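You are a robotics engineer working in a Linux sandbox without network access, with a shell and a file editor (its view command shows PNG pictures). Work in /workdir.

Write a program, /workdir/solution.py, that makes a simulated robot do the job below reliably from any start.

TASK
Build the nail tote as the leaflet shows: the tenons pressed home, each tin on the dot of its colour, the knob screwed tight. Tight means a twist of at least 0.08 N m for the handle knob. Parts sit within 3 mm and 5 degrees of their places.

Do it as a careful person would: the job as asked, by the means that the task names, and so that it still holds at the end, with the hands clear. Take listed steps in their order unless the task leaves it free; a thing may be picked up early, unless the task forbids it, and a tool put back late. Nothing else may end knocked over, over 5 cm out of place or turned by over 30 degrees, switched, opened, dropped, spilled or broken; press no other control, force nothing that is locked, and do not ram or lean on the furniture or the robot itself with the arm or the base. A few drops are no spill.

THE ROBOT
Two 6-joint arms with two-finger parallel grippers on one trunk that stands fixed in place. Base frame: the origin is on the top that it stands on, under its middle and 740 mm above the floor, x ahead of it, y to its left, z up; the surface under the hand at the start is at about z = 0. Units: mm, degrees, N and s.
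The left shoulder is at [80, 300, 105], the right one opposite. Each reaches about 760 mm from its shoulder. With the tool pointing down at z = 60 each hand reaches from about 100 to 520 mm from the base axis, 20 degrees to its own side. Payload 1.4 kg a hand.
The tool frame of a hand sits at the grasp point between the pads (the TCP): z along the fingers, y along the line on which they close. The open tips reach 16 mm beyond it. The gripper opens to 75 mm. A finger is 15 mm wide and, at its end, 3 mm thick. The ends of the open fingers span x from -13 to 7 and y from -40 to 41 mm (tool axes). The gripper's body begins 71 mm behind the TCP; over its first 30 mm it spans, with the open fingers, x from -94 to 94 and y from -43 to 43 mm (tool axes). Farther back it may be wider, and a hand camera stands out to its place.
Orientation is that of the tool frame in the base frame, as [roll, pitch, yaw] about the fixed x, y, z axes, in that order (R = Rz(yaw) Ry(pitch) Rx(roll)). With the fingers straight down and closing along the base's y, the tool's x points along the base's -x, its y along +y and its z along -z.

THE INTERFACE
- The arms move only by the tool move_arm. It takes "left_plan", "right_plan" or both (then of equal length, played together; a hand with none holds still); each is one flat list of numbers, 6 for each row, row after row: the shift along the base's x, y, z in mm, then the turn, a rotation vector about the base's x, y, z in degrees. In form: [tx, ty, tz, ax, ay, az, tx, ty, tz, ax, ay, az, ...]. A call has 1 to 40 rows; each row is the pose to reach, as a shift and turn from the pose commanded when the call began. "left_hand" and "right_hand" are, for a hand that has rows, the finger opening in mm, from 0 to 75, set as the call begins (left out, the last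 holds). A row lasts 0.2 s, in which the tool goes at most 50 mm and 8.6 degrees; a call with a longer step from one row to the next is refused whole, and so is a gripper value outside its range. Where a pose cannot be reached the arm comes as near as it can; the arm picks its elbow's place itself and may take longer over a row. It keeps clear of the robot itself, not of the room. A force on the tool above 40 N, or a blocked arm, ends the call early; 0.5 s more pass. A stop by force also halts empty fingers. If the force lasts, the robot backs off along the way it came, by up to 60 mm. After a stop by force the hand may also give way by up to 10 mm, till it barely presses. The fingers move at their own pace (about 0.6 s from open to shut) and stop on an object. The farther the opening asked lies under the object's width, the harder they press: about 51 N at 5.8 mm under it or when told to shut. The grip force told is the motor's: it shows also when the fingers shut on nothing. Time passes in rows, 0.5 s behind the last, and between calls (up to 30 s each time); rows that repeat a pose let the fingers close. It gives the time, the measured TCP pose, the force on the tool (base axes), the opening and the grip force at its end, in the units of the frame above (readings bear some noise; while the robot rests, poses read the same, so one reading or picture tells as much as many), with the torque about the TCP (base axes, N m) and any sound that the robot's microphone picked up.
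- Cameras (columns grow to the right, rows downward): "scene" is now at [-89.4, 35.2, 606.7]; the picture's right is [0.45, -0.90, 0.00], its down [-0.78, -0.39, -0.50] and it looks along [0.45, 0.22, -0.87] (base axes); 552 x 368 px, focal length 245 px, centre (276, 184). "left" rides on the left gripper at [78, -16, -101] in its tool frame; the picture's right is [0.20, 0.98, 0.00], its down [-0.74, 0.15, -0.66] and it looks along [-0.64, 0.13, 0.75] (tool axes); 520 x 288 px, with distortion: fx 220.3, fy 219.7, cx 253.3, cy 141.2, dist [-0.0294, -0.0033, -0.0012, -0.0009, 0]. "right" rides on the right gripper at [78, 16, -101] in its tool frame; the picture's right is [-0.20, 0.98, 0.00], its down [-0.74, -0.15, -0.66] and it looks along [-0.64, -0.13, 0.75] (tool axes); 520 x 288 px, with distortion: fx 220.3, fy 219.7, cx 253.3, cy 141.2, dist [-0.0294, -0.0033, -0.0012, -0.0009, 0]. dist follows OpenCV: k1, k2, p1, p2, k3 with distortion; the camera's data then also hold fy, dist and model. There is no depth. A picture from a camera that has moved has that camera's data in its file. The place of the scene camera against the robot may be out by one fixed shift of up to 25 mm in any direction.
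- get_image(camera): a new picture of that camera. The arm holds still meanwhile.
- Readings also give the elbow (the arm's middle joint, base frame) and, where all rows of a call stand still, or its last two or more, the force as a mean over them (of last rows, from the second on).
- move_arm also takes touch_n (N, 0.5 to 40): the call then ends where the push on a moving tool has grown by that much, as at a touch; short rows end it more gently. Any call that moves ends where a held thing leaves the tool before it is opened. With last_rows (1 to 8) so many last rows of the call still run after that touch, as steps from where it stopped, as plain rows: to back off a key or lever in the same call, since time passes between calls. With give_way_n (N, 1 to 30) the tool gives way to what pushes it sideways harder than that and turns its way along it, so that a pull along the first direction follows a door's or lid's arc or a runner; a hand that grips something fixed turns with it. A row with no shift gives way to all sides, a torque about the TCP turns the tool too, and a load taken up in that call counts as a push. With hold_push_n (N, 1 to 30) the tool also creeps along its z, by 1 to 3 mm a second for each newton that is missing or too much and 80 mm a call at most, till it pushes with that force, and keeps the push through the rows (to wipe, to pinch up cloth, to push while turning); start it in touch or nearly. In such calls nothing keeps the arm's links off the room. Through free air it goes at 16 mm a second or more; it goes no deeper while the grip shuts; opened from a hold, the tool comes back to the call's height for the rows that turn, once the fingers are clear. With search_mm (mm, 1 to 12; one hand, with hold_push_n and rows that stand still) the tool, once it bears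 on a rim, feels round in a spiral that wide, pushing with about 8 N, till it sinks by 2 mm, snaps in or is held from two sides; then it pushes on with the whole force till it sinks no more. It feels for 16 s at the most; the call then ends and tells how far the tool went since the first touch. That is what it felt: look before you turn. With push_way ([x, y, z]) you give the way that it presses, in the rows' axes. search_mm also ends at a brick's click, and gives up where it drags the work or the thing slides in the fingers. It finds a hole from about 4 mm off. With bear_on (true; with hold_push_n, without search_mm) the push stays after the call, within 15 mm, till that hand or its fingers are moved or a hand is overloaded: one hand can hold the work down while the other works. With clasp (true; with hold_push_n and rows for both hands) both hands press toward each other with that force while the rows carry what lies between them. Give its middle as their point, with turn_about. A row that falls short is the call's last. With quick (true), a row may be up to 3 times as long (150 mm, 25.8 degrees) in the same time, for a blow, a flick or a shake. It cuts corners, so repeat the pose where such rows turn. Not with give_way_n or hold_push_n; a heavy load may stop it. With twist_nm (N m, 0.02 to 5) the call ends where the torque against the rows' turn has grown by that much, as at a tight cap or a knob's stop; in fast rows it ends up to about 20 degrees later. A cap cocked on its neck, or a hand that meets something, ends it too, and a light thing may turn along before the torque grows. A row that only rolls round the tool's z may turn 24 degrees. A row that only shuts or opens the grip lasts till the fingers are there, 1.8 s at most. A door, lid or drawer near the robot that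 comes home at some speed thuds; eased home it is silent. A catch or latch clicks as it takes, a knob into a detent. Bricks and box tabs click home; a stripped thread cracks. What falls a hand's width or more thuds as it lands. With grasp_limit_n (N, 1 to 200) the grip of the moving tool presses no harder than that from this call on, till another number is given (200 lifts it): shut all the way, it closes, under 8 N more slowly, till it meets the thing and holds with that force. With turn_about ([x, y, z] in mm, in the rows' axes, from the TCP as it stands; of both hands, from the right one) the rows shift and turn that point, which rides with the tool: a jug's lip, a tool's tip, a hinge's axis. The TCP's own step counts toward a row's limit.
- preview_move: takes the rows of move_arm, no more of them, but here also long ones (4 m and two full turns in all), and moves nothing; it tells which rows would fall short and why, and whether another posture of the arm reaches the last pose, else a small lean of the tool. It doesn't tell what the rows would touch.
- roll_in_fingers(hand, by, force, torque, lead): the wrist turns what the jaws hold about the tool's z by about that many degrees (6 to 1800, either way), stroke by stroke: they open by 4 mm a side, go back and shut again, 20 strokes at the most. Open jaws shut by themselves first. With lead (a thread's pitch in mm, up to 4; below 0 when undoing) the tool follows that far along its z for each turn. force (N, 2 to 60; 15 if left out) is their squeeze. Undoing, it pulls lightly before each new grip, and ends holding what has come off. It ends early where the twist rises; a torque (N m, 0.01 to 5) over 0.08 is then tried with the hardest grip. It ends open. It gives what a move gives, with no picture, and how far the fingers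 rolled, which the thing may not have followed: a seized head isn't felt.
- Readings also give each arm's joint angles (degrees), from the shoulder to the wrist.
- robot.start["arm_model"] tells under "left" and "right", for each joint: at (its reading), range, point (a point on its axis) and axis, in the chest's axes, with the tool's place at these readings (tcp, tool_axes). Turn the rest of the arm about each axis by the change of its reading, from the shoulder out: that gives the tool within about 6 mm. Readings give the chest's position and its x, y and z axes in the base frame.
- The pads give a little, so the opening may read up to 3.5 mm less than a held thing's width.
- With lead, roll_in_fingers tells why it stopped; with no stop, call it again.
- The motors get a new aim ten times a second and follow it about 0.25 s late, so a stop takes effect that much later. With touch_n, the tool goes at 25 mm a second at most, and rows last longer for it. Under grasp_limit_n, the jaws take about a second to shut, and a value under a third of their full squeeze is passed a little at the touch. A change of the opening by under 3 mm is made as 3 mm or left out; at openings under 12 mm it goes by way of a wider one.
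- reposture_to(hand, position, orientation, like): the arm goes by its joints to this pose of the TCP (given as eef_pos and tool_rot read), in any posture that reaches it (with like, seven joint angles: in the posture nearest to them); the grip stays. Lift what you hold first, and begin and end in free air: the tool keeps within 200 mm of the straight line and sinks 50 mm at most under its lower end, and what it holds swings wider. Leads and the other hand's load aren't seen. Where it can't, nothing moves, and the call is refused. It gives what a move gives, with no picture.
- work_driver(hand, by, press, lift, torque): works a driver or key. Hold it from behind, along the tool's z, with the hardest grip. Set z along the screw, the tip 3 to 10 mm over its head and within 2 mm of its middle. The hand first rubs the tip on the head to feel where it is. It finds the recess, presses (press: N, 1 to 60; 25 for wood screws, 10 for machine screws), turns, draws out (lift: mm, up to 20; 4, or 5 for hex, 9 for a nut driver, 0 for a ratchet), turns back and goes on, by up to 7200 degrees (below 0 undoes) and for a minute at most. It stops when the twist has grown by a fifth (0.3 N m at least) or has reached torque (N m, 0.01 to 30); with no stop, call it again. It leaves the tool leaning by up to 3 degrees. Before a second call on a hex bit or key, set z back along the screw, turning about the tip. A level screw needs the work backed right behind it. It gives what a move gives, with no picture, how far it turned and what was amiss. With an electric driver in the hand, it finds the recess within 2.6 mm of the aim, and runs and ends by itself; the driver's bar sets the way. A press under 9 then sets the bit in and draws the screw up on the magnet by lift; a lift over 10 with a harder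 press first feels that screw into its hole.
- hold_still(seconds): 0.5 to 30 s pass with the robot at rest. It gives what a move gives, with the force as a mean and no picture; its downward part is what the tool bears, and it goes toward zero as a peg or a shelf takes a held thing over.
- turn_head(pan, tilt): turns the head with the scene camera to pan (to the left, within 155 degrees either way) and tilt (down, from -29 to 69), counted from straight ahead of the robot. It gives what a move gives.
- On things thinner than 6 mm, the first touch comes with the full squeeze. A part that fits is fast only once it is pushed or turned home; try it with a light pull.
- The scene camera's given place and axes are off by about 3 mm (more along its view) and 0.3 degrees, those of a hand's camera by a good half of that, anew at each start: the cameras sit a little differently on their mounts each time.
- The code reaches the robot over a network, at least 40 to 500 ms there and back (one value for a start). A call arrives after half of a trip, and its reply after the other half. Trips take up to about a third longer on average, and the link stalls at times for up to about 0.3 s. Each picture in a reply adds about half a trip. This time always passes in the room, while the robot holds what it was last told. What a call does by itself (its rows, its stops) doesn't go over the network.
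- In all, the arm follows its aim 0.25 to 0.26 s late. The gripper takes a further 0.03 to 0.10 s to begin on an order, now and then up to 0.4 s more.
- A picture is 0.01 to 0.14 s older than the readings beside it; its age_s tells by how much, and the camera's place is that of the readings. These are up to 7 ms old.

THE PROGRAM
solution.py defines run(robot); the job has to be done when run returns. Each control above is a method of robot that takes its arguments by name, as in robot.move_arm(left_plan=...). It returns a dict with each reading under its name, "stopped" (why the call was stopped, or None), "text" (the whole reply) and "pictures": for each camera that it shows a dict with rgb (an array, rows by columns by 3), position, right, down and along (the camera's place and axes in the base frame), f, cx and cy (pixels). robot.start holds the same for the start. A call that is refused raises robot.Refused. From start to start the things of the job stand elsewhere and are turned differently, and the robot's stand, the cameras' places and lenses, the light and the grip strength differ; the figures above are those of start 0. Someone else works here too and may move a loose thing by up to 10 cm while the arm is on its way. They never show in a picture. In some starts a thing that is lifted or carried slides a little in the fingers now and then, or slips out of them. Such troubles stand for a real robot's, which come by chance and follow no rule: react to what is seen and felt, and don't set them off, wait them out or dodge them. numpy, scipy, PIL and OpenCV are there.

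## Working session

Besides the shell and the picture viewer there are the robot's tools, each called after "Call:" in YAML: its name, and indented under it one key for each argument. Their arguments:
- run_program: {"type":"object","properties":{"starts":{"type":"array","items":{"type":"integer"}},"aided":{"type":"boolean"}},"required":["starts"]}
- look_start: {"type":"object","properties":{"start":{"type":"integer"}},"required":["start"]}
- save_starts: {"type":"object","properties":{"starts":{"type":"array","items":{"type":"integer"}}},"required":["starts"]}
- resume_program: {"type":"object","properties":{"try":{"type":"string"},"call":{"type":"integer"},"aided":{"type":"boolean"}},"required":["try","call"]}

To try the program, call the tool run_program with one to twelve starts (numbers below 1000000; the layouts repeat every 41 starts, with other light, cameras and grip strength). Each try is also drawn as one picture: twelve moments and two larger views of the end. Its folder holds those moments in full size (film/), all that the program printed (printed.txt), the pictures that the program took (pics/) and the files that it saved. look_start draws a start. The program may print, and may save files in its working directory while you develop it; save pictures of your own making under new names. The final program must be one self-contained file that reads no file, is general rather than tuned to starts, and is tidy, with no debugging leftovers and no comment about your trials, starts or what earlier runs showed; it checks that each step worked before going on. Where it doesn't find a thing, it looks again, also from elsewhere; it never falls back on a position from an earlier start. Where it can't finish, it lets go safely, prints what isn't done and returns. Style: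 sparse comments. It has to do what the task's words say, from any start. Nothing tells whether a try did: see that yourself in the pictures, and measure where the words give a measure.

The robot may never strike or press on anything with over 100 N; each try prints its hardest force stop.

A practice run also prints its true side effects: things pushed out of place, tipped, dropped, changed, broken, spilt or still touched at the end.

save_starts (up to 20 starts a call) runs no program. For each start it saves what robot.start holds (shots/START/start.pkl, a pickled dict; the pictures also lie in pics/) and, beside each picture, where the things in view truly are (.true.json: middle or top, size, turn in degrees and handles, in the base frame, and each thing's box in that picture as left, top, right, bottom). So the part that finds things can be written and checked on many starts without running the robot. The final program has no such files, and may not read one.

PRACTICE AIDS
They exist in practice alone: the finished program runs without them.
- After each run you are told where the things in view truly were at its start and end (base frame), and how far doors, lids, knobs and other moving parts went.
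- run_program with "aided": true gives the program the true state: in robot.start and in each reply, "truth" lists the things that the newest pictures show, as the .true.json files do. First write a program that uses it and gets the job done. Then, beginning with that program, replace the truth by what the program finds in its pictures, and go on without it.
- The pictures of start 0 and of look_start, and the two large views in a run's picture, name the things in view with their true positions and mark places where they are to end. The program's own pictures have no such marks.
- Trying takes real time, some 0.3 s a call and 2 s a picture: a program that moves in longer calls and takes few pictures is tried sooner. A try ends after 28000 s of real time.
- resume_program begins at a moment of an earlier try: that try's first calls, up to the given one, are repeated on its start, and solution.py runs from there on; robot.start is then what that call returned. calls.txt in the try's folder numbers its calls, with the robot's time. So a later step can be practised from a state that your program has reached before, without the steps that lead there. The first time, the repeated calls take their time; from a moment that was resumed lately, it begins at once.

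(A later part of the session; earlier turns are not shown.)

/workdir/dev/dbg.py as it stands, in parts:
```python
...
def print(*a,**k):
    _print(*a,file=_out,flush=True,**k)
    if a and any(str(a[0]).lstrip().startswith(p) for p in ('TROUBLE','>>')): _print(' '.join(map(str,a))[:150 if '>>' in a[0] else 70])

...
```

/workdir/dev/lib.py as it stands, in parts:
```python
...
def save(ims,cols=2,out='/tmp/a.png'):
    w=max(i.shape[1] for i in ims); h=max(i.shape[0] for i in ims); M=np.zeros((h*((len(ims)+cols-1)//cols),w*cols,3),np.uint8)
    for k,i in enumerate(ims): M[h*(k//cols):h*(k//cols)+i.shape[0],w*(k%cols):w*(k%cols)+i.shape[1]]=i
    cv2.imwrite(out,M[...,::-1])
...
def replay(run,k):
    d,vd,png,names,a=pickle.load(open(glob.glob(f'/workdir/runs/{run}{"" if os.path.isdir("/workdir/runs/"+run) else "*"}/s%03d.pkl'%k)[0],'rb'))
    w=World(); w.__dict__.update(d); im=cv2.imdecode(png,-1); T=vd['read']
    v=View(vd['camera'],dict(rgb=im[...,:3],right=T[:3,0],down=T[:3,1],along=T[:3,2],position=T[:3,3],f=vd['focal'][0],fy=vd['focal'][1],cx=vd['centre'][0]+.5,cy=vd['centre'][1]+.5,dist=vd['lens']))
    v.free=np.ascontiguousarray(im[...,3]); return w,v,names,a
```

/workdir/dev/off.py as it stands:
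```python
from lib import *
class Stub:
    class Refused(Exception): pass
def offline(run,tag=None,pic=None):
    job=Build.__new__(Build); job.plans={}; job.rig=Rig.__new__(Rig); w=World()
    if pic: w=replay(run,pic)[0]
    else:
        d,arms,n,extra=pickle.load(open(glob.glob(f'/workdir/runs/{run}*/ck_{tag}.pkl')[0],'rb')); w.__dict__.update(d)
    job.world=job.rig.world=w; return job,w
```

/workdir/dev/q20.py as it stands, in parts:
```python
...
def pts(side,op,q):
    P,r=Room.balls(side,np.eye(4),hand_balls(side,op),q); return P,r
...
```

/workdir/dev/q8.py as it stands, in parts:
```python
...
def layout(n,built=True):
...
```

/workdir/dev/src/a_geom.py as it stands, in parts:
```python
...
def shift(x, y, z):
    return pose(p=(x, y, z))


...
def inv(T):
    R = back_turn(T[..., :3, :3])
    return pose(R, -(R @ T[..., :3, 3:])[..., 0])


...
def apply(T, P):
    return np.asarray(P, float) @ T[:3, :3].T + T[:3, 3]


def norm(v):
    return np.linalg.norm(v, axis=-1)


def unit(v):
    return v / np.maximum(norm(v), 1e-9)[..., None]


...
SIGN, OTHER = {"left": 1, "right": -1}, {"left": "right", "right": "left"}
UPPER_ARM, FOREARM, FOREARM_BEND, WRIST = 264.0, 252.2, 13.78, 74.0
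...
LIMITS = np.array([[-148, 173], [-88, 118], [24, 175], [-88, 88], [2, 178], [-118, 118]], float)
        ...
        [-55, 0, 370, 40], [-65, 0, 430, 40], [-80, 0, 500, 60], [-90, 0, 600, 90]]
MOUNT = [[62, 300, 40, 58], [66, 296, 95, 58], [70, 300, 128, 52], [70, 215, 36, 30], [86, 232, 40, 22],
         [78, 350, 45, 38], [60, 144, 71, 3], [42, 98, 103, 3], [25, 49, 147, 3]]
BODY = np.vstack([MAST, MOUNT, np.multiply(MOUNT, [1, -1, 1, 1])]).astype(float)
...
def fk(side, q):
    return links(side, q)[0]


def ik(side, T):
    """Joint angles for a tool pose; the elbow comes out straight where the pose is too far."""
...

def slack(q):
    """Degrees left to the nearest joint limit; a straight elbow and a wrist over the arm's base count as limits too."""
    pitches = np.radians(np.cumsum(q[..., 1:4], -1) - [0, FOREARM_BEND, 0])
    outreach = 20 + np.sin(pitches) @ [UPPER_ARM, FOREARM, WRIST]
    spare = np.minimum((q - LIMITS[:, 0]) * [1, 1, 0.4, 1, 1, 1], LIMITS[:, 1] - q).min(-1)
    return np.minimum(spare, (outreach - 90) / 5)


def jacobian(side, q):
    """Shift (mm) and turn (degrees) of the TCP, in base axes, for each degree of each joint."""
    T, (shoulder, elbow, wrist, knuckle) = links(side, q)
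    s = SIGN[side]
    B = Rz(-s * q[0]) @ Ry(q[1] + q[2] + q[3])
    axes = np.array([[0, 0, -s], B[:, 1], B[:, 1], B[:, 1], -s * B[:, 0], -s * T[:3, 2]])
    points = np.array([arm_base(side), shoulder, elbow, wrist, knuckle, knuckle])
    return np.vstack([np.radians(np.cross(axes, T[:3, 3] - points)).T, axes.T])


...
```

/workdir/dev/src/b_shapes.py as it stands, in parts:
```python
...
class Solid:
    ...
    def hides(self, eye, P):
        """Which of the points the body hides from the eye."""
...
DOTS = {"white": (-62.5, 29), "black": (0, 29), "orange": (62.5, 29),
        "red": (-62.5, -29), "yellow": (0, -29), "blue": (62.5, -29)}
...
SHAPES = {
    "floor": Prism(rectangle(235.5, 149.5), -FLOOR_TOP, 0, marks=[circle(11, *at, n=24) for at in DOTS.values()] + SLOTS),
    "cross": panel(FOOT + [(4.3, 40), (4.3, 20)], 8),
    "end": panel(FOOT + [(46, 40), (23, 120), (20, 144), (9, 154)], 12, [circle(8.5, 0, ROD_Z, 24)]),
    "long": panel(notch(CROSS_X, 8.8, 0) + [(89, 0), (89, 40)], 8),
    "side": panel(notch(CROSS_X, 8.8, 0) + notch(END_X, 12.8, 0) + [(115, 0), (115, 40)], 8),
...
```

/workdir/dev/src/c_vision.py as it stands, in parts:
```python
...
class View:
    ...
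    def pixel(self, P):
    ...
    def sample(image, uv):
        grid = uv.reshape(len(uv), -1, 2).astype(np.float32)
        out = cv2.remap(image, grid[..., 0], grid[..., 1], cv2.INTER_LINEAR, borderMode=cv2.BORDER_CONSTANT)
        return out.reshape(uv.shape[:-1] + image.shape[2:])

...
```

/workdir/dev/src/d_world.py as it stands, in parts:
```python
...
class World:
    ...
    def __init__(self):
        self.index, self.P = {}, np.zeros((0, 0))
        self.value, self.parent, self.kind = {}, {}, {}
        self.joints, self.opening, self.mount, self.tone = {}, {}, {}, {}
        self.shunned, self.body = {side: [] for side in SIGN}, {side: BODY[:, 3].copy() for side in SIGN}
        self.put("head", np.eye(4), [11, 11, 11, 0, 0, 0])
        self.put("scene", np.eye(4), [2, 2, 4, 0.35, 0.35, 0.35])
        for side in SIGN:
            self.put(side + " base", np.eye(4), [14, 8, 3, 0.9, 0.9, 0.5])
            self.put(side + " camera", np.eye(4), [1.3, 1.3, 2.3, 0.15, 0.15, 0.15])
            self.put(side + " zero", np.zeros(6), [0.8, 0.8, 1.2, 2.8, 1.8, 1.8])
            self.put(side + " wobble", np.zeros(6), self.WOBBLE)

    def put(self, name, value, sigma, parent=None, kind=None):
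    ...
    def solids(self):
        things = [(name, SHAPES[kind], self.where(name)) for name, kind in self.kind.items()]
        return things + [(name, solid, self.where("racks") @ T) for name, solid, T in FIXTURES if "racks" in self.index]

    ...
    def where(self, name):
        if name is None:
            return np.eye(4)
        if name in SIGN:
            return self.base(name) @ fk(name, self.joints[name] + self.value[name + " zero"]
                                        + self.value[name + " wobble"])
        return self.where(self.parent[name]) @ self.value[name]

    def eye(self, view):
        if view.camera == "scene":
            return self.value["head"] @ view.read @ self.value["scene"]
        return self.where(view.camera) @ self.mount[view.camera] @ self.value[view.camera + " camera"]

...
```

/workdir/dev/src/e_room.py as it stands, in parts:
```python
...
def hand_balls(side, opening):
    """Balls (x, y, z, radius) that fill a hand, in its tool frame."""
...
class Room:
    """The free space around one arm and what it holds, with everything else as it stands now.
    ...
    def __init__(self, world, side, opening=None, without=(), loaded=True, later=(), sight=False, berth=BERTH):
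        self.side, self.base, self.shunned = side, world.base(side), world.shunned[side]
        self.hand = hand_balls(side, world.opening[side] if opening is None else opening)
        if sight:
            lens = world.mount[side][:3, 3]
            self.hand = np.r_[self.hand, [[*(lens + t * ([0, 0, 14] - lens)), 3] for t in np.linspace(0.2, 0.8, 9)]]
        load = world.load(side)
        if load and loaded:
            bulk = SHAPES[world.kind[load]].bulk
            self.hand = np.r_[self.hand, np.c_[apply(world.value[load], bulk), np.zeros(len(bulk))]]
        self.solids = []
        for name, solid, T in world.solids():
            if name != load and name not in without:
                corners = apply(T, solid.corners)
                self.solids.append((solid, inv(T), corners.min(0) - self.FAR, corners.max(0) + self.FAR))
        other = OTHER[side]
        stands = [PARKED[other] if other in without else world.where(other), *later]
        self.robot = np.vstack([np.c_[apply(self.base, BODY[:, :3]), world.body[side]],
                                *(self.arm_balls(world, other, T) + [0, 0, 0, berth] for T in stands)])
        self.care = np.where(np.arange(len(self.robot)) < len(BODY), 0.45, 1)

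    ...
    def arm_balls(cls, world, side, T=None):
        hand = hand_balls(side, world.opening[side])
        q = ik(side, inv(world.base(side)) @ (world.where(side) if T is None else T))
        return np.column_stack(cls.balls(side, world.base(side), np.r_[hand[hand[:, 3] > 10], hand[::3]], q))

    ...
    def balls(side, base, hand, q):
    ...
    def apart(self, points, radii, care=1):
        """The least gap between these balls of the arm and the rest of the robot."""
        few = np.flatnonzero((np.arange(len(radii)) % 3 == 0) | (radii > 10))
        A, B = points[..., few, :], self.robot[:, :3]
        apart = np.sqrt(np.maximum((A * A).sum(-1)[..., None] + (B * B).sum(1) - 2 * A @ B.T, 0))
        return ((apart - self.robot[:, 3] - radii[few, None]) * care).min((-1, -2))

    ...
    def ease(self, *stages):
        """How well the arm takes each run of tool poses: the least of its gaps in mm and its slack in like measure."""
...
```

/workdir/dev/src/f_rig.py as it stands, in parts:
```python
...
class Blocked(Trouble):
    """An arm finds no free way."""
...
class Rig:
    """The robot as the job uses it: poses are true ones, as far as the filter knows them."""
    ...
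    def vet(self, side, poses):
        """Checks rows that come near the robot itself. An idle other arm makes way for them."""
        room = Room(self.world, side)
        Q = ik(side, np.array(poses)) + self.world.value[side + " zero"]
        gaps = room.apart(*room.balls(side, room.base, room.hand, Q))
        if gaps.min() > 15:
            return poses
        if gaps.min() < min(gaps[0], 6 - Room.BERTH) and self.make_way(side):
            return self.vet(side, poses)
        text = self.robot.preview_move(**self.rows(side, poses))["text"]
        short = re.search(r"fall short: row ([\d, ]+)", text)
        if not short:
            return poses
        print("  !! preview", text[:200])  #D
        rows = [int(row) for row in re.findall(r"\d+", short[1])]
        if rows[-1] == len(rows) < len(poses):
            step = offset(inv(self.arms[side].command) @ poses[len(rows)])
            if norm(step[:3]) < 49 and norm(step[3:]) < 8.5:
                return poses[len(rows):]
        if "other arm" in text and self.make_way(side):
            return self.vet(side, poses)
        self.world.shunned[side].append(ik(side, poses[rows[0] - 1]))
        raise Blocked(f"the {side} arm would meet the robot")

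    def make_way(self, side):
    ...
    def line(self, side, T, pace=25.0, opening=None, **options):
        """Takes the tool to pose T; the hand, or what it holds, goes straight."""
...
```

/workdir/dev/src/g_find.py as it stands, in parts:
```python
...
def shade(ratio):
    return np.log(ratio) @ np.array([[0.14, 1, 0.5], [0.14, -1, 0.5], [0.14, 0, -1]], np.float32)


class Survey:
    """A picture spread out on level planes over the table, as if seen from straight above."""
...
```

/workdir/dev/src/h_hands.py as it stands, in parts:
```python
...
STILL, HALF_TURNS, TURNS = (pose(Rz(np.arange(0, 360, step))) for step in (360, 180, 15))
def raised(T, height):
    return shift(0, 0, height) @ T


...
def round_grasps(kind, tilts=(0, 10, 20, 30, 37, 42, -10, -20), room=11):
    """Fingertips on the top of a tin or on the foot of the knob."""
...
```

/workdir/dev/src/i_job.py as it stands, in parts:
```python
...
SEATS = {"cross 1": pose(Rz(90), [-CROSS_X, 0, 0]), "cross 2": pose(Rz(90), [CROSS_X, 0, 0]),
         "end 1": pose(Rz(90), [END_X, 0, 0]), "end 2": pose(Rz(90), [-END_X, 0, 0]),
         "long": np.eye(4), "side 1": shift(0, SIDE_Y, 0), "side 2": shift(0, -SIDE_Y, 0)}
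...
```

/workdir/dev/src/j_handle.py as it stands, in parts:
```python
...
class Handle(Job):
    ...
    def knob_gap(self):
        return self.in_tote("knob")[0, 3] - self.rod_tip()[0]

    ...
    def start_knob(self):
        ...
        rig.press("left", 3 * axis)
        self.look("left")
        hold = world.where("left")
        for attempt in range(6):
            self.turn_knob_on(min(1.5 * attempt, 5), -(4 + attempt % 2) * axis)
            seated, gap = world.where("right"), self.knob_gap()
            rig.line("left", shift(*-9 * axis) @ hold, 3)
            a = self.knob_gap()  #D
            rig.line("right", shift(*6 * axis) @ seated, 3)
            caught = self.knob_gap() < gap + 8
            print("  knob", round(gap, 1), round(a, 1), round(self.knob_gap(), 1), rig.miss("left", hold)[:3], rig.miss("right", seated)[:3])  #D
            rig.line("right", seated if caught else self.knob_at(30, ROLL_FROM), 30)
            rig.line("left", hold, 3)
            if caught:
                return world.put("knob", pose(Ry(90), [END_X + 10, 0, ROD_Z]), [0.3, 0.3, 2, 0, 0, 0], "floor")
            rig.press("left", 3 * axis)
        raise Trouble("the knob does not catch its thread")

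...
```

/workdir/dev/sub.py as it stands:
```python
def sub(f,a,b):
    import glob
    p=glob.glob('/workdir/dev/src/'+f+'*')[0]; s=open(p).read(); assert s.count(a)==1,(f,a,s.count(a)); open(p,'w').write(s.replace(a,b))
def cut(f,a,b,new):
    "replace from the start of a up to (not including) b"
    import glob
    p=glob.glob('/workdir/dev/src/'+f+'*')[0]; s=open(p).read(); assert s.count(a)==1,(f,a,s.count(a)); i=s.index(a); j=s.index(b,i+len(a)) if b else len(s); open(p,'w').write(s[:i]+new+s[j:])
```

```bash
cd /workdir/dev; python3 - <<'E'
from sub import *
cut('a_','MOUNT = [[','BODY =','''MOUNT = [[62, 300, 40, 58], [66, 296, 95, 58], [70, 300, 128, 52], [42, 207, 34, 25], [66, 204, 34, 25], [88, 206, 34, 22],
         [45, 240, 40, 24], [86, 236, 40, 22], [78, 350, 45, 38], [60, 144, 71, 3], [42, 98, 103, 3], [25, 49, 147, 3]]
''')
cut('a_','def slack(q):','def jacobian','''def slack(q):
    """Degrees left to a joint limit, a straight elbow, a wrist over the arm's base or a camera at the upper arm."""
    pitches = np.radians(np.cumsum(q[..., 1:4], -1) - [0, FOREARM_BEND, 0])
    outreach = 20 + np.sin(pitches) @ [UPPER_ARM, FOREARM, WRIST]
    spare = np.minimum((q - LIMITS[:, 0]) * [1, 1, 0.4, 1, 1, 1], LIMITS[:, 1] - q).min(-1)
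    folded = np.maximum(205 - q[..., 2] - q[..., 3], abs(q[..., 5]) - 24)
    return np.min([spare, (outreach - 90) / 5, folded], 0)


''')
E
cat > q21.py <<'E'
from q20 import *
def gap(side,op,q,B=BODY):
    P,r=pts(side,op,q); D=norm(P[:,None]-B[:,:3])-B[:,3]-r[:,None]
    i,j=np.unravel_index(D.argmin(),D.shape); return D[i,j],i,j,P[i]
rows=[]
for side,op,Q,q in S:
    if q is not None and slack(q)>0:
        g,i,j,p=gap(side,op,q); rows.append((g,side,op,i,j,p,q,fk(side,q)[:3,3]))
rows.sort(key=lambda r:-r[0])
print(len(rows),np.percentile([r[0] for r in rows],[0,10,25,50,75,90,100]))
for r in rows[:16]: print('%.0f'%r[0],r[1][0],r[2],r[3],r[4],r[5].round(),r[6].round(),r[7].round())
E
python3 q21.py
```

```text
401 [-46.45 -21.27 -14.69  -9.27  -4.92  -1.01   9.94]
10 l 50 123 11 [ 24. 221. 115.] [ 97. -35. 145.  40.  94.   6.] [ 40. 100.  65.]
10 r 75 30 23 [  36. -233.  108.] [100. -32. 133.  79.  91.  54.] [   9. -202.  102.]
8 r 75 63 24 [  36. -239.  141.] [ 76. -36. 138.  83.  50. -96.] [  14. -187.   95.]
6 r 50 123 19 [ 61. 117.  61.] [ 92.  35.  84.  24.  61. -33.] [-20. 220.  44.]
6 l 50 33 19 [ 68. 154.  67.] [129. -33. 152.  54. 135.  82.] [ 40. 140.  36.]
6 l 50 123 11 [ 66. 217. 123.] [ 68. -36. 144.  43.  94.   7.] [140. 120.  73.]
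6 l 50 123 11 [ 42. 225. 132.] [117. -24. 139.  50.  85. -18.] [-20. 140.  52.]
5 l 75 123 11 [ 75. 216. 116.] [ 61. -33. 144.  42.  93.   6.] [157. 129.  60.]
5 l 50 123 11 [ -8. 325. 116.] [135. -42. 151.  58.  97.  29.] [-20. 220.  36.]
4 l 50 47 13 [ 12. 193.  47.] [137. -45. 156.  47. 111.  43.] [-20. 180.  24.]
4 l 50 39 13 [  9. 206.  42.] [129. -36. 150.  54.  99.  38.] [-20. 200.  28.]
4 r 75 30 23 [  78. -232.   92.] [ 64. -22. 135.  77.  83.  37.] [  61. -195.   85.]
4 l 50 123 12 [ 62. 225. 136.] [111. -26. 139.  53.  84. -24.] [ -0. 140.  56.]
4 r 75 63 24 [  72. -234.  141.] [ 90. -35. 137.  77.  86. -70.] [  90. -188.   88.]
3 l 50 123 12 [ 24. 241. 139.] [ 98. -41. 141.  49.  94.   7.] [ 40. 120.  89.]
3 l 50 123 11 [ 84. 224. 128.] [ 77. -22. 139.  48.  87. -12.] [100. 120.  48.]
```

```bash
cd /workdir/dev; python3 - <<'E'
from sub import *
sub('d_','{side: BODY[:, 3].copy() for side in SIGN}','{side: BODY for side in SIGN}')
sub('e_','''        self.robot = np.vstack([np.c_[apply(self.base, BODY[:, :3]), world.body[side]],
                                *(self.arm_balls(world, other, T) + [0, 0, 0, berth] for T in stands)])
        self.care = np.where(np.arange(len(self.robot)) < len(BODY), 0.45, 1)''','''        body = world.body[side]
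        self.robot = np.vstack([np.c_[apply(self.base, body[:, :3]), body[:, 3] - 3],
                                *(self.arm_balls(world, other, T) + [0, 0, 0, berth] for T in stands)])
        self.care = np.where(np.arange(len(self.robot)) < len(body), 0.45, 1)''')
sub('f_','if gaps.min() > 15:','if gaps.min() > 25:')
sub('f_','''        self.world.shunned[side].append(ik(side, poses[rows[0] - 1]))
        raise Blocked(f"the {side} arm would meet the robot")
''','''        self.shun(side, ik(side, poses[rows[0] - 1]))
        raise Blocked(f"the {side} arm would meet the robot")

    def shun(self, side, q):
        """Keeps later plans off a refused posture, and off the place where it came nearest to the robot's body."""
        world, body = self.world, self.world.body[side]
        world.shunned[side].append(q)
        points, radii = Room.balls(side, np.eye(4), hand_balls(side, world.opening[side]), q)
        gaps = norm(points[:, None] - body[:, :3]) - body[:, 3] - radii[:, None]
        i, j = np.unravel_index(gaps.argmin(), gaps.shape)
        if gaps[i, j] < 15:
            world.body[side] = np.r_[body, [[*(points[i] + unit(body[j, :3] - points[i]) * (radii[i] + 8)), 14]]]
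''')
sub('j_','''rig.line("right", shift(*6 * axis) @ seated, 3)
            caught = self.knob_gap() < gap + 8''','''rig.line("right", shift(*9 * axis) @ seated, 3)
            caught = self.knob_gap() < gap + 6''')
E
cat q8.py; cat q19.py; cat dry.py | head -80
```

```text
from off import *
import sys
class R: pass
def layout(n,built=True):
    r=R(); r.start=pickle.load(open(f'../shots/{n}/start.pkl','rb')); j=Build(r); w=j.world
    for s in SIGN: j.rig.view(s,r.start['pictures'][s],False)
    tr={t['name']:t for f in glob.glob(f'../shots/{n}/pics/*.true.json') for t in json.load(open(f))['things']}
    s=[1]*6
    for k,t in tr.items():
        c=np.array(t['centre'])
        if k=='tote floor': w.put('floor',pose(Rz(t['yaw']),c+[0,0,7]),s,kind='floor')
        elif k=='long divider':
            w.put('racks',shift(c[0],c[1],0),s)
            for m,T in RACKED.items(): w.put(m,T,s,'racks',m.split()[0])
        elif k.endswith('nail tin'): w.put(k.split()[0],pose(p=c-[0,0,29]),s,kind='tin')
        elif k=='handle knob': w.put('knob',pose(p=c-[0,0,11]),s,kind='knob')
    for k in DOTS:
        if k not in w.kind: w.put(k,shift(250,-200,0),s,kind='tin')
    if built:
        place=j.work_place()
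        for k in j.in_the_way(place): w.value[k]=j.free_spots(k,place)[0]
        w.value['floor']=place
    return j,w
def show(p): return '%s%4.1f/%2.0f'%(p.side and p.side[0],p.ease,np.degrees(np.arccos(-p.grasp.G[2,2])) if p.grasp else 0)
if __name__=='__main__':
  for n in map(int,sys.argv[1:]):
    j,w=layout(n); out='%2d K%s F%s'%(n,w.value['racks'][:2,3],w.value['floor'][:2,3]); t0=time.time()
    for k in SEATS:
        p=j.plan_panel(k); out+=' '+show(p) if p.ease<7 else ''; w.put(k,SEATS[k],[1]*6,'floor')
    out+=' |'
    for k in DOTS:
        out+=' '+k[:3]+' '+show(j.plan_tin(k)); w.put(k,shift(*DOTS[k],0),[1]*6,'floor')
    p=j.plan("rod", rod_grasps((-36, 180), (-25, 180)), LEANS, w.where("floor") @ shift(ROD_HALFWAY, 0, ROD_Z), LEANS, (40, 0), ("left",))
    print(out,'| rod',show(p),'knob',show(j.plan_knob()),'%.0fs'%(time.time()-t0))
from lib import *
import sys
def loadck(run,tag):
    d,arms,calls,extra=pickle.load(open(glob.glob(f'/workdir/runs/{run}/ck_{tag}.pkl')[0],'rb'))
    class R: start=pickle.load(open('/workdir/shots/0/start.pkl','rb'))
    j=Build(R); j.world.__dict__.update(d)
    for s in arms: j.rig.arms[s].__dict__.update(arms[s])
    return j,j.world
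def sends(run):
    f=open(f'/workdir/runs/{run}/fric.pkl','rb'); out=[]
    while True:
        try: out.append(pickle.load(f))
        except EOFError: return out
"""ideal robot, no vision: checks the flow and the planning"""
import q8,lib,sys,traceback
from q8 import *
from scipy.spatial.transform import Rotation as Rot
LOG=[]
lib.print=lambda *a,**k: LOG.append(' '.join(map(str,a))); lib.NPIC=[0]; lib.traceback=traceback; lib.gather=lambda *a: None
class Ideal:
    class Refused(Exception): pass
    def __init__(s,job,start):
        s.job=job; s.start=start; s.d=dict(start,stopped=None,text=''); s.cmd={k:job.rig.arms[k].pose for k in SIGN}; s.q={k:job.rig.arms[k].q for k in SIGN}; s.rows=0
    def move_arm(s,**kw):
        d=dict(s.d,text='snap' if sys._getframe(2).f_code.co_name=='press' else '',stopped='the torque grew' if 'twist_nm' in kw else None)
        for n in SIGN:
            if n+'_plan' in kw:
                rows=np.array(kw[n+'_plan']).reshape(-1,6); assert len(rows)<=40; arm=s.job.rig.arms[n]
                st=np.diff(np.r_[np.zeros((1,6)),rows][:,:3],axis=0); assert norm(st).max()<=50
                for r in rows:
                    T=pose(rotv(r[3:])@s.cmd[n][:3,:3],s.cmd[n][:3,3]+r[:3]); a=ik(n,T)-arm.bias; b=arm.band(s.q[n])/arm.friction; s.q[n]=np.clip(s.q[n],a-b,a+b)
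                s.cmd[n]=T; T=fk(n,s.q[n]); d['clock']+=.2*len(rows)+.7
                d[n+'_eef_pos']=list(T[:3,3]); d[n+'_tool_rot']=list(Rot.from_matrix(T[:3,:3]).as_euler('xyz',degrees=True))
                if n+'_hand' in kw: d[n+'_gripper_width']=kw[n+'_hand'] or s.job.plans[n].grasp.width-1; d[n+'_grip_force']=0 if kw[n+'_hand'] else 50
        s.d=d; return d
    def reposture_to(s,hand,**k): s.cmd[hand]=fk(hand,s.q[hand]); return dict(s.d,stopped=None,text='')
    def preview_move(s,**k): LOG.append('preview'); return dict(text='')
    def turn_head(s,**k): return s.d
def dry(n):
    j,w=layout(n,False); j.rig.robot=Ideal(j,j.rig.robot.start); j.view=None
    j.look=lambda cam,*loose: {k:1 for k in loose}
    return j,w
class S:
    def __init__(s,*a): pass
    def shows(s,n): return True
lib.Survey=S
Build.knob_gap=lambda s: 8
if __name__=='__main__':
  for n in map(int,sys.argv[1:]):
    j,w=dry(n); LOG.clear(); t0=time.time()
    try:
        j.park('left'); j.park('right')
        for tag,step in list(j.steps())[1:]:
            LOG.append('== '+tag); j.attempt(step)
        j.park('left'); j.park('right')
    except Exception as e: print('   FAIL',tag,repr(e),[(t.name,t.lineno) for t in traceback.extract_tb(e.__traceback__)][-5:])
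    print(n,'t=%.0f cpu %.0f'%(j.rig.reply['clock'],time.time()-t0),'picks',sum('pick' in l for l in LOG),'previews',LOG.count('preview'),*[l[:200] for l in LOG if 'TROUBLE' in l],flush=True)
```

```bash
cd /workdir/dev; (python3 q8.py 15 19 20 > /tmp/o1 2>&1 &) ; python3 q8.py 25 6 11; sleep 2; cat /tmp/o1; (timeout 500 python3 dry.py 15 19 20 > /tmp/o1 2>&1 &) ; timeout 500 python3 dry.py 25 6 11; sleep 20; cat /tmp/o1
```

```text
25 K[435. 240.] F[235.  70.] l 6.6/ 8 | whi r12.2/37 bla r12.9/10 ora l12.2/37 red r12.2/37 yel l 5.3/ 0 blu l11.9/42 | rod l14.6/10 knob r-3.1/ 0 1s
 6 K[435. 140.] F[250.  70.] l 6.6/ 8 | whi l 6.1/10 bla r18.2/20 ora r-0.0/37 red r12.2/37 yel r12.2/10 blu l12.2/37 | rod l17.2/10 knob r23.1/ 0 1s
11 K[435.  40.] F[250.  70.] l 3.5/ 0 | whi r12.2/37 bla r18.2/20 ora r 0.7/ 0 red r-2.4/10 yel r12.2/10 blu r-0.3/10 | rod l17.2/10 knob r19.4/ 0 1s
15 K[435. 240.] F[250.  70.] l 6.6/ 8 | whi l 6.8/10 bla r15.3/20 ora l 6.9/42 red r12.2/37 yel r12.0/30 blu l12.2/37 | rod l14.6/10 knob r-4.7/ 0 1s
19 K[385. 140.] F[250.  90.] l 6.6/ 8 | whi r12.2/37 bla r 9.5/42 ora l12.2/37 red r12.2/37 yel r 6.8/10 blu l11.7/37 | rod l17.5/ 0 knob r 8.8/ 0 1s
20 K[385.  90.] F[250.  70.] l 6.6/ 8 | whi r12.2/37 bla l 5.0/ 0 ora l 4.5/20 red r12.2/37 yel r-1.7/42 blu l12.2/37 | rod l17.2/10 knob r12.4/ 0 1s
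   FAIL knob Blocked('no hand can get at the knob') [('attempt', 2106), ('fit_knob', 1942), ('start_knob', 1951), ('pick', 1477), ('take', 1439)]
25 t=828 cpu 21 picks 26 previews 49   TROUBLE no hand can get at the knob 0 [('fit_knob', 1942), ('start_knob', 1951), ('pick', 1477), ('take', 1439)]   TROUBLE no hand can get at the knob 0 [('fit_knob', 1942), ('start_knob', 1951), ('pick', 1477), ('take', 1439)]   TROUBLE no hand can get at the knob 0 [('fit_knob', 1942), ('start_knob', 1951), ('pick', 1477), ('take', 1439)]   TROUBLE no hand can get at the knob 0 [('fit_knob', 1942), ('start_knob', 1951), ('pick', 1477), ('take', 1439)]   TROUBLE no hand can get at the knob 0 [('fit_knob', 1942), ('start_knob', 1951), ('pick', 1477), ('take', 1439)]   TROUBLE no hand can get at the knob 0 [('fit_knob', 1942), ('start_knob', 1951), ('pick', 1477), ('take', 1439)]
6 t=820 cpu 12 picks 20 previews 65
11 t=930 cpu 12 picks 23 previews 50
15 t=916 cpu 12 picks 22 previews 59
19 t=791 cpu 10 picks 18 previews 50
20 t=892 cpu 12 picks 23 previews 43
```

```bash
cd /workdir/dev; cat > q23.py <<'E'
from q8 import *
for n in (25,15):
    j,w=layout(n)
    for k in SEATS: w.put(k,SEATS[k],[1]*6,'floor')
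    for k in DOTS: w.put(k,shift(*DOTS[k],0),[1]*6,'floor')
    print(n,w.where('knob')[:3,3])
    for side in SIGN:
      for rm in (11,6):
        out=[]
        for g in round_grasps('knob',(0, 15, 30, 42, 50, 58, -15, -30),rm):
            room=Room(w,side,g.openings[0],('knob',OTHER[side]),False); T=w.where('knob')@TURNS@g.G
            e=room.ease(T,g.out(T,.5),g.out(T),raised(T,65)); out.append('%.1f@%d'%(e.max(),15*e.argmax()))
        print(side,rm,*out)
E
python3 q23.py
```

```text
25 [ 38. 172.   0.]
left 11 -2.5@285 -0.7@285 -1.4@300 -7.1@300 -7.0@300 -40.8@240 -1.0@225 -0.1@285
left 6 -1.6@285 -0.7@285 -1.4@300 -7.1@210 -7.0@300 -40.8@240 -1.0@225 -0.1@285
right 11 -3.1@210 -8.0@180 -1.3@75 -2.5@105 -3.6@120 -34.9@60 -4.0@0 -6.3@330
right 6 -3.1@210 -8.0@180 -1.7@75 -2.5@105 -1.9@120 -34.9@60 -3.7@330 -4.1@330
15 [ 11. 190.   0.]
left 11 1.3@180 1.0@195 -1.3@195 -0.6@195 -14.2@210 -69.3@210 5.5@195 2.7@180
left 6 1.1@195 1.0@195 -1.2@195 -0.6@195 -14.2@210 -69.3@210 4.5@195 2.2@180
right 11 -9.8@210 -12.2@30 -4.9@75 -5.7@165 -6.2@165 -25.3@15 -1.5@330 -7.9@225
right 6 -9.8@210 -12.2@30 -4.9@75 -5.1@120 -5.6@120 -25.3@15 -1.5@330 -7.9@225
```

```bash
cd /workdir/dev; python3 - <<'E'
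from sub import *
sub('e_','''        """The least gap between these balls of the arm and the rest of the robot."""''','''        """The least gap between these balls of the arm and the rest of the robot; less care draws it toward 5."""''')
sub('e_','''return ((apart - self.robot[:, 3] - radii[few, None]) * care).min((-1, -2))''','''return 5 + ((apart - self.robot[:, 3] - radii[few, None] - 5) * care).min((-1, -2))''')
sub('f_','(radii[i] + 8)), 14]]]','(radii[i] + 5)), 16]]]')
E
python3 q23.py; timeout 500 python3 dry.py 25
```

```text
25 [ 38. 172.   0.]
left 11 0.3@285 -0.7@285 -1.4@300 -4.7@210 -7.0@300 -40.8@240 0.1@210 2.6@285
left 6 1.2@285 -0.7@285 -1.4@300 -4.4@210 -7.0@300 -40.8@240 1.2@300 2.6@285
right 11 -0.4@210 -8.0@180 -1.1@45 0.2@105 -0.8@120 -34.9@60 -3.0@330 -3.6@330
right 6 -0.4@210 -8.0@180 -0.5@105 0.2@105 0.9@120 -34.9@60 -0.9@330 -1.3@330
15 [ 11. 190.   0.]
left 11 4.0@180 3.8@195 0.1@195 -0.6@195 -14.2@210 -69.3@210 8.3@195 5.5@180
left 6 3.8@195 3.8@195 0.1@195 -0.6@195 -14.2@210 -69.3@210 7.2@195 4.9@180
right 11 -9.8@210 -12.2@30 -2.2@75 -3.0@165 -3.5@165 -25.3@15 -1.5@330 -5.9@330
right 6 -9.8@210 -12.2@30 -2.2@75 -2.3@120 -2.8@120 -25.3@15 -1.5@330 -5.6@330
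25 t=935 cpu 11 picks 22 previews 79
```

```bash
cd /workdir/dev; ls ../runs/*/d[0-9]*.pkl | tr '\n' ' '; grep -H ">> DROP\|>> lies" ../runs/04*/log.txt | cut -c9-170; cat > q24.py <<'E'
from lib import *
import sys
ims=[]
for run in sys.argv[1:]:
    fs=sorted(glob.glob(f'../runs/{run}/d[0-9]*.pkl'))[-5:]
    for f in fs[:1]+fs[1::2]:
        w,v,_,_=replay(run,int(f[-7:-4])); ims.append(v.rgb if v.camera=='scene' else v.rgb[::-1,::-1])
save(ims,3)
E
python3 q24.py 046_start4 047_start25
```

```text
../runs/042_start11/d139.pkl ../runs/042_start11/d140.pkl ../runs/042_start11/d141.pkl ../runs/042_start12/d124.pkl ../runs/042_start12/d125.pkl ../runs/042_start12/d126.pkl ../runs/042_start12/d127.pkl ../runs/042_start12/d128.pkl ../runs/046_start20/d153.pkl ../runs/046_start20/d154.pkl ../runs/046_start20/d155.pkl ../runs/046_start20/d156.pkl ../runs/046_start20/d157.pkl ../runs/046_start4/d056.pkl ../runs/046_start4/d057.pkl ../runs/046_start4/d058.pkl ../runs/046_start4/d059.pkl ../runs/046_start4/d060.pkl ../runs/047_start16/d029.pkl ../runs/047_start16/d030.pkl ../runs/047_start16/d031.pkl ../runs/047_start16/d032.pkl ../runs/047_start16/d033.pkl ../runs/047_start16/d038.pkl ../runs/047_start16/d039.pkl ../runs/047_start16/d040.pkl ../runs/047_start16/d041.pkl ../runs/047_start16/d042.pkl ../runs/047_start25/d055.pkl ../runs/047_start25/d056.pkl ../runs/047_start25/d057.pkl ../runs/047_start25/d058.pkl ../runs/047_start25/d059.pkl 042_start11/log.txt:>> DROP blue right t 842.6 [ 495.7 -267.5   65.1    0.2    0.     0.1]
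042_start11/log.txt:>> lies [509.0, -269.0, 29.0] -10.0 0
042_start12/log.txt:>> DROP orange left t 745.1 [ 299.6 -135.8   62.9    0.1    0.2  -27.3]
042_start12/log.txt:>> lies [313.0, -126.0, 29.0] 120.0 0
046_start10/log.txt:>> DROP knob floor t 1176.5 [252.2 -27.9 144.   70.   68.8 -70. ]
046_start20/log.txt:>> DROP red right t 856.3 [328.1 -25.9 157.1  -1.4 -16.   54.1]
046_start20/log.txt:>> lies [296.0, -97.0, 29.0] -117.0 0
046_start4/log.txt:>> DROP end 2 left t 274.3 [253.6 183.5  50.5  -0.5  -0.1  -2.8]
046_start4/log.txt:>> lies [210.0, 91.0, 60.0] -53.0 90
047_start16/log.txt:>> DROP floor left t 97.1 [236.  118.4  96.1  -2.1   2.4 -91.1]
047_start16/log.txt:>> lies [292.0, 165.0, 7.0] -98.0 0
047_start16/log.txt:>> DROP floor left t 156.4 [282.7 157.3  83.2  -0.1   0.5 -97.4]
047_start16/log.txt:>> lies [296.0, 165.0, 7.0] -98.0 0
047_start25/log.txt:>> DROP end 1 left t 280.1 [411.  483.  140.3   5.3 -12.5   3.4]
047_start25/log.txt:>> lies [339.0, 432.0, 30.0] 158.0 90
047_start3/log.txt:>> DROP knob floor t 1045.1 [259.4 -33.4 144.   69.8  69.  -69.8]
```

View /tmp/a.png

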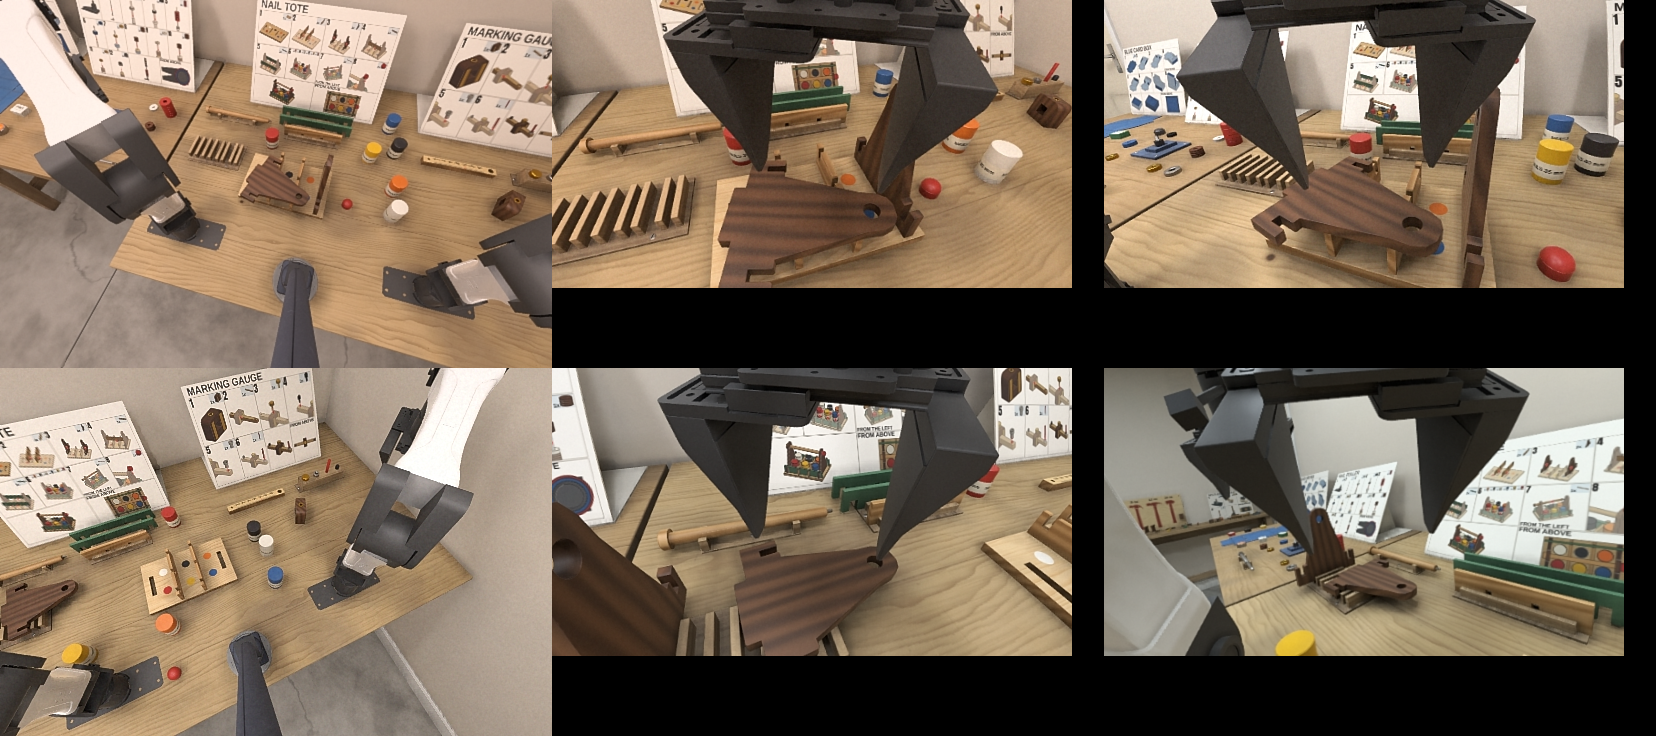

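```bash
cd /workdir/dev; cp -r src /tmp/src_bak3; cat > q25.py <<'E'
from lib import *
import collections
acc=collections.defaultdict(list)
for run in sorted(glob.glob('../runs/047_*')):
    run=os.path.basename(run); per=collections.defaultdict(list)
    for k in list(range(3,26))+list(range(40,120,5)):
        try: w,v,names,a=replay(run,k)
        except Exception: continue
        if 'racks' not in w.index or len(w.kind)<16 or v.camera not in w.tone: continue
        w.shunned={s:[] for s in SIGN}
        sv=Survey(w,v); eye=w.eye(v)
        for name,kind in w.kind.items():
            s=SHAPES[kind]; T=w.where(name)
            P=np.r_[s.points+unit(s.w1)*np.minimum(.4*norm(s.w1),5)[:,None],s.points+unit(s.w2)*np.minimum(.4*norm(s.w2),5)[:,None]][::5]; N=np.r_[s.n1,s.n2][::5]
            lab=(kind=='tin')&(P[:,2]>12)&(P[:,2]<33)
            P=apply(T,P); N=N@T[:3,:3].T; ok=(unit(eye[:3,3]-P)*N).sum(1)>.3
            uv=v.pixel(apply(inv(eye),P)); ok&=v.sample(v.free,uv)>0
            for o,solid,F in w.solids():
                if ok.any(): ok[ok]&=~solid.hides(apply(inv(F),eye[:3,3]),apply(inv(F),P[ok]))
            c=(v.sample(v.rgb,uv)+8.)/sv.bare
            for tag,m in (((name if kind=='tin' else kind)+' top',ok&~lab&(N[:,2]>.7)),((name if kind=='tin' else kind)+' side',ok&~lab&(N[:,2]<=.7)),('label',ok&lab)):
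                if m.sum()>3: per[tag].append(c[m])
    for t in per: acc[t].append(np.median(np.concatenate(per[t]),0))
for t in sorted(acc): a=np.array(acc[t]); print('%-12s'%t,np.median(a,0),'shade',np.median(shade(a),0),'sd',shade(a).std(0))
E
python3 q25.py
```

```text
black side   [0.42 0.42 0.46] shade [-0.36 -0.01 -0.06] sd [0.05 0.02 0.06]
black top    [0.41 0.45 0.58] shade [-0.32 -0.1  -0.29] sd [0.03 0.01 0.04]
blue side    [0.48 0.57 0.89] shade [-0.2  -0.19 -0.53] sd [0.04 0.07 0.04]
blue top     [0.47 0.75 1.34] shade [-0.1  -0.43 -0.83] sd [0.01 0.03 0.05]
cross side   [0.62 0.55 0.47] shade [-0.26  0.14  0.24] sd [0.01 0.01 0.06]
cross top    [0.96 0.89 0.87] shade [-0.04  0.06  0.06] sd [0.04 0.01 0.03]
end side     [0.39 0.33 0.33] shade [-0.44  0.15  0.11] sd [0.01 0.01 0.03]
end top      [0.5  0.47 0.52] shade [-0.29  0.06 -0.07] sd [0.04 0.04 0.05]
floor side   [0.55 0.48 0.4 ] shade [-0.31  0.13  0.24] sd [0.06 0.04 0.06]
floor top    [1.13 1.12 1.13] shade [ 0.05  0.02 -0.  ] sd [0.01 0.01 0.01]
knob side    [0.83 0.45 0.49] shade [-0.24  0.58  0.21] sd [0.03 0.07 0.04]
knob top     [1.02 0.51 0.58] shade [-0.16  0.7   0.23] sd [0.02 0.03 0.02]
label        [0.85 0.9  0.98] shade [-0.04 -0.05 -0.13] sd [0.02 0.01 0.01]
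long side    [0.74 0.64 0.53] shade [-0.19  0.14  0.26] sd [0.02 0.01 0.01]
long top     [1.15 1.1  1.07] shade [0.04 0.04 0.05] sd [0.06 0.03 0.04]
orange side  [0.9  0.65 0.56] shade [-0.16  0.29  0.32] sd [0.04 0.03 0.13]
orange top   [1.33 0.9  0.63] shade [-0.04  0.39  0.55] sd [0.03 0.04 0.09]
red side     [0.74 0.43 0.44] shade [-0.27  0.53  0.25] sd [0.04 0.08 0.03]
red top      [1.09 0.54 0.62] shade [-0.14  0.71  0.21] sd [0.07 0.11 0.09]
rod side     [0.8  0.73 0.67] shade [-0.13  0.09  0.13] sd [0.02 0.   0.01]
rod top      [1.11 1.05 1.01] shade [0.02 0.05 0.06] sd [0.01 0.01 0.01]
side side    [0.31 0.46 0.45] shade [-0.38 -0.4  -0.18] sd [0.02 0.02 0.01]
side top     [0.63 0.88 0.94] shade [-0.09 -0.34 -0.24] sd [0.02 0.02 0.01]
white side   [0.88 0.93 1.04] shade [-0.02 -0.06 -0.14] sd [0.05 0.08 0.04]
white top    [1.42 1.6  2.  ] shade [ 0.21 -0.12 -0.28] sd [0.08 0.17 0.11]
yellow side  [0.89 0.81 0.51] shade [-0.14  0.08  0.52] sd [0.05 0.01 0.18]
yellow top   [1.36 1.27 0.64] shade [0.01 0.06 0.71] sd [0.11 0.04 0.32]
```

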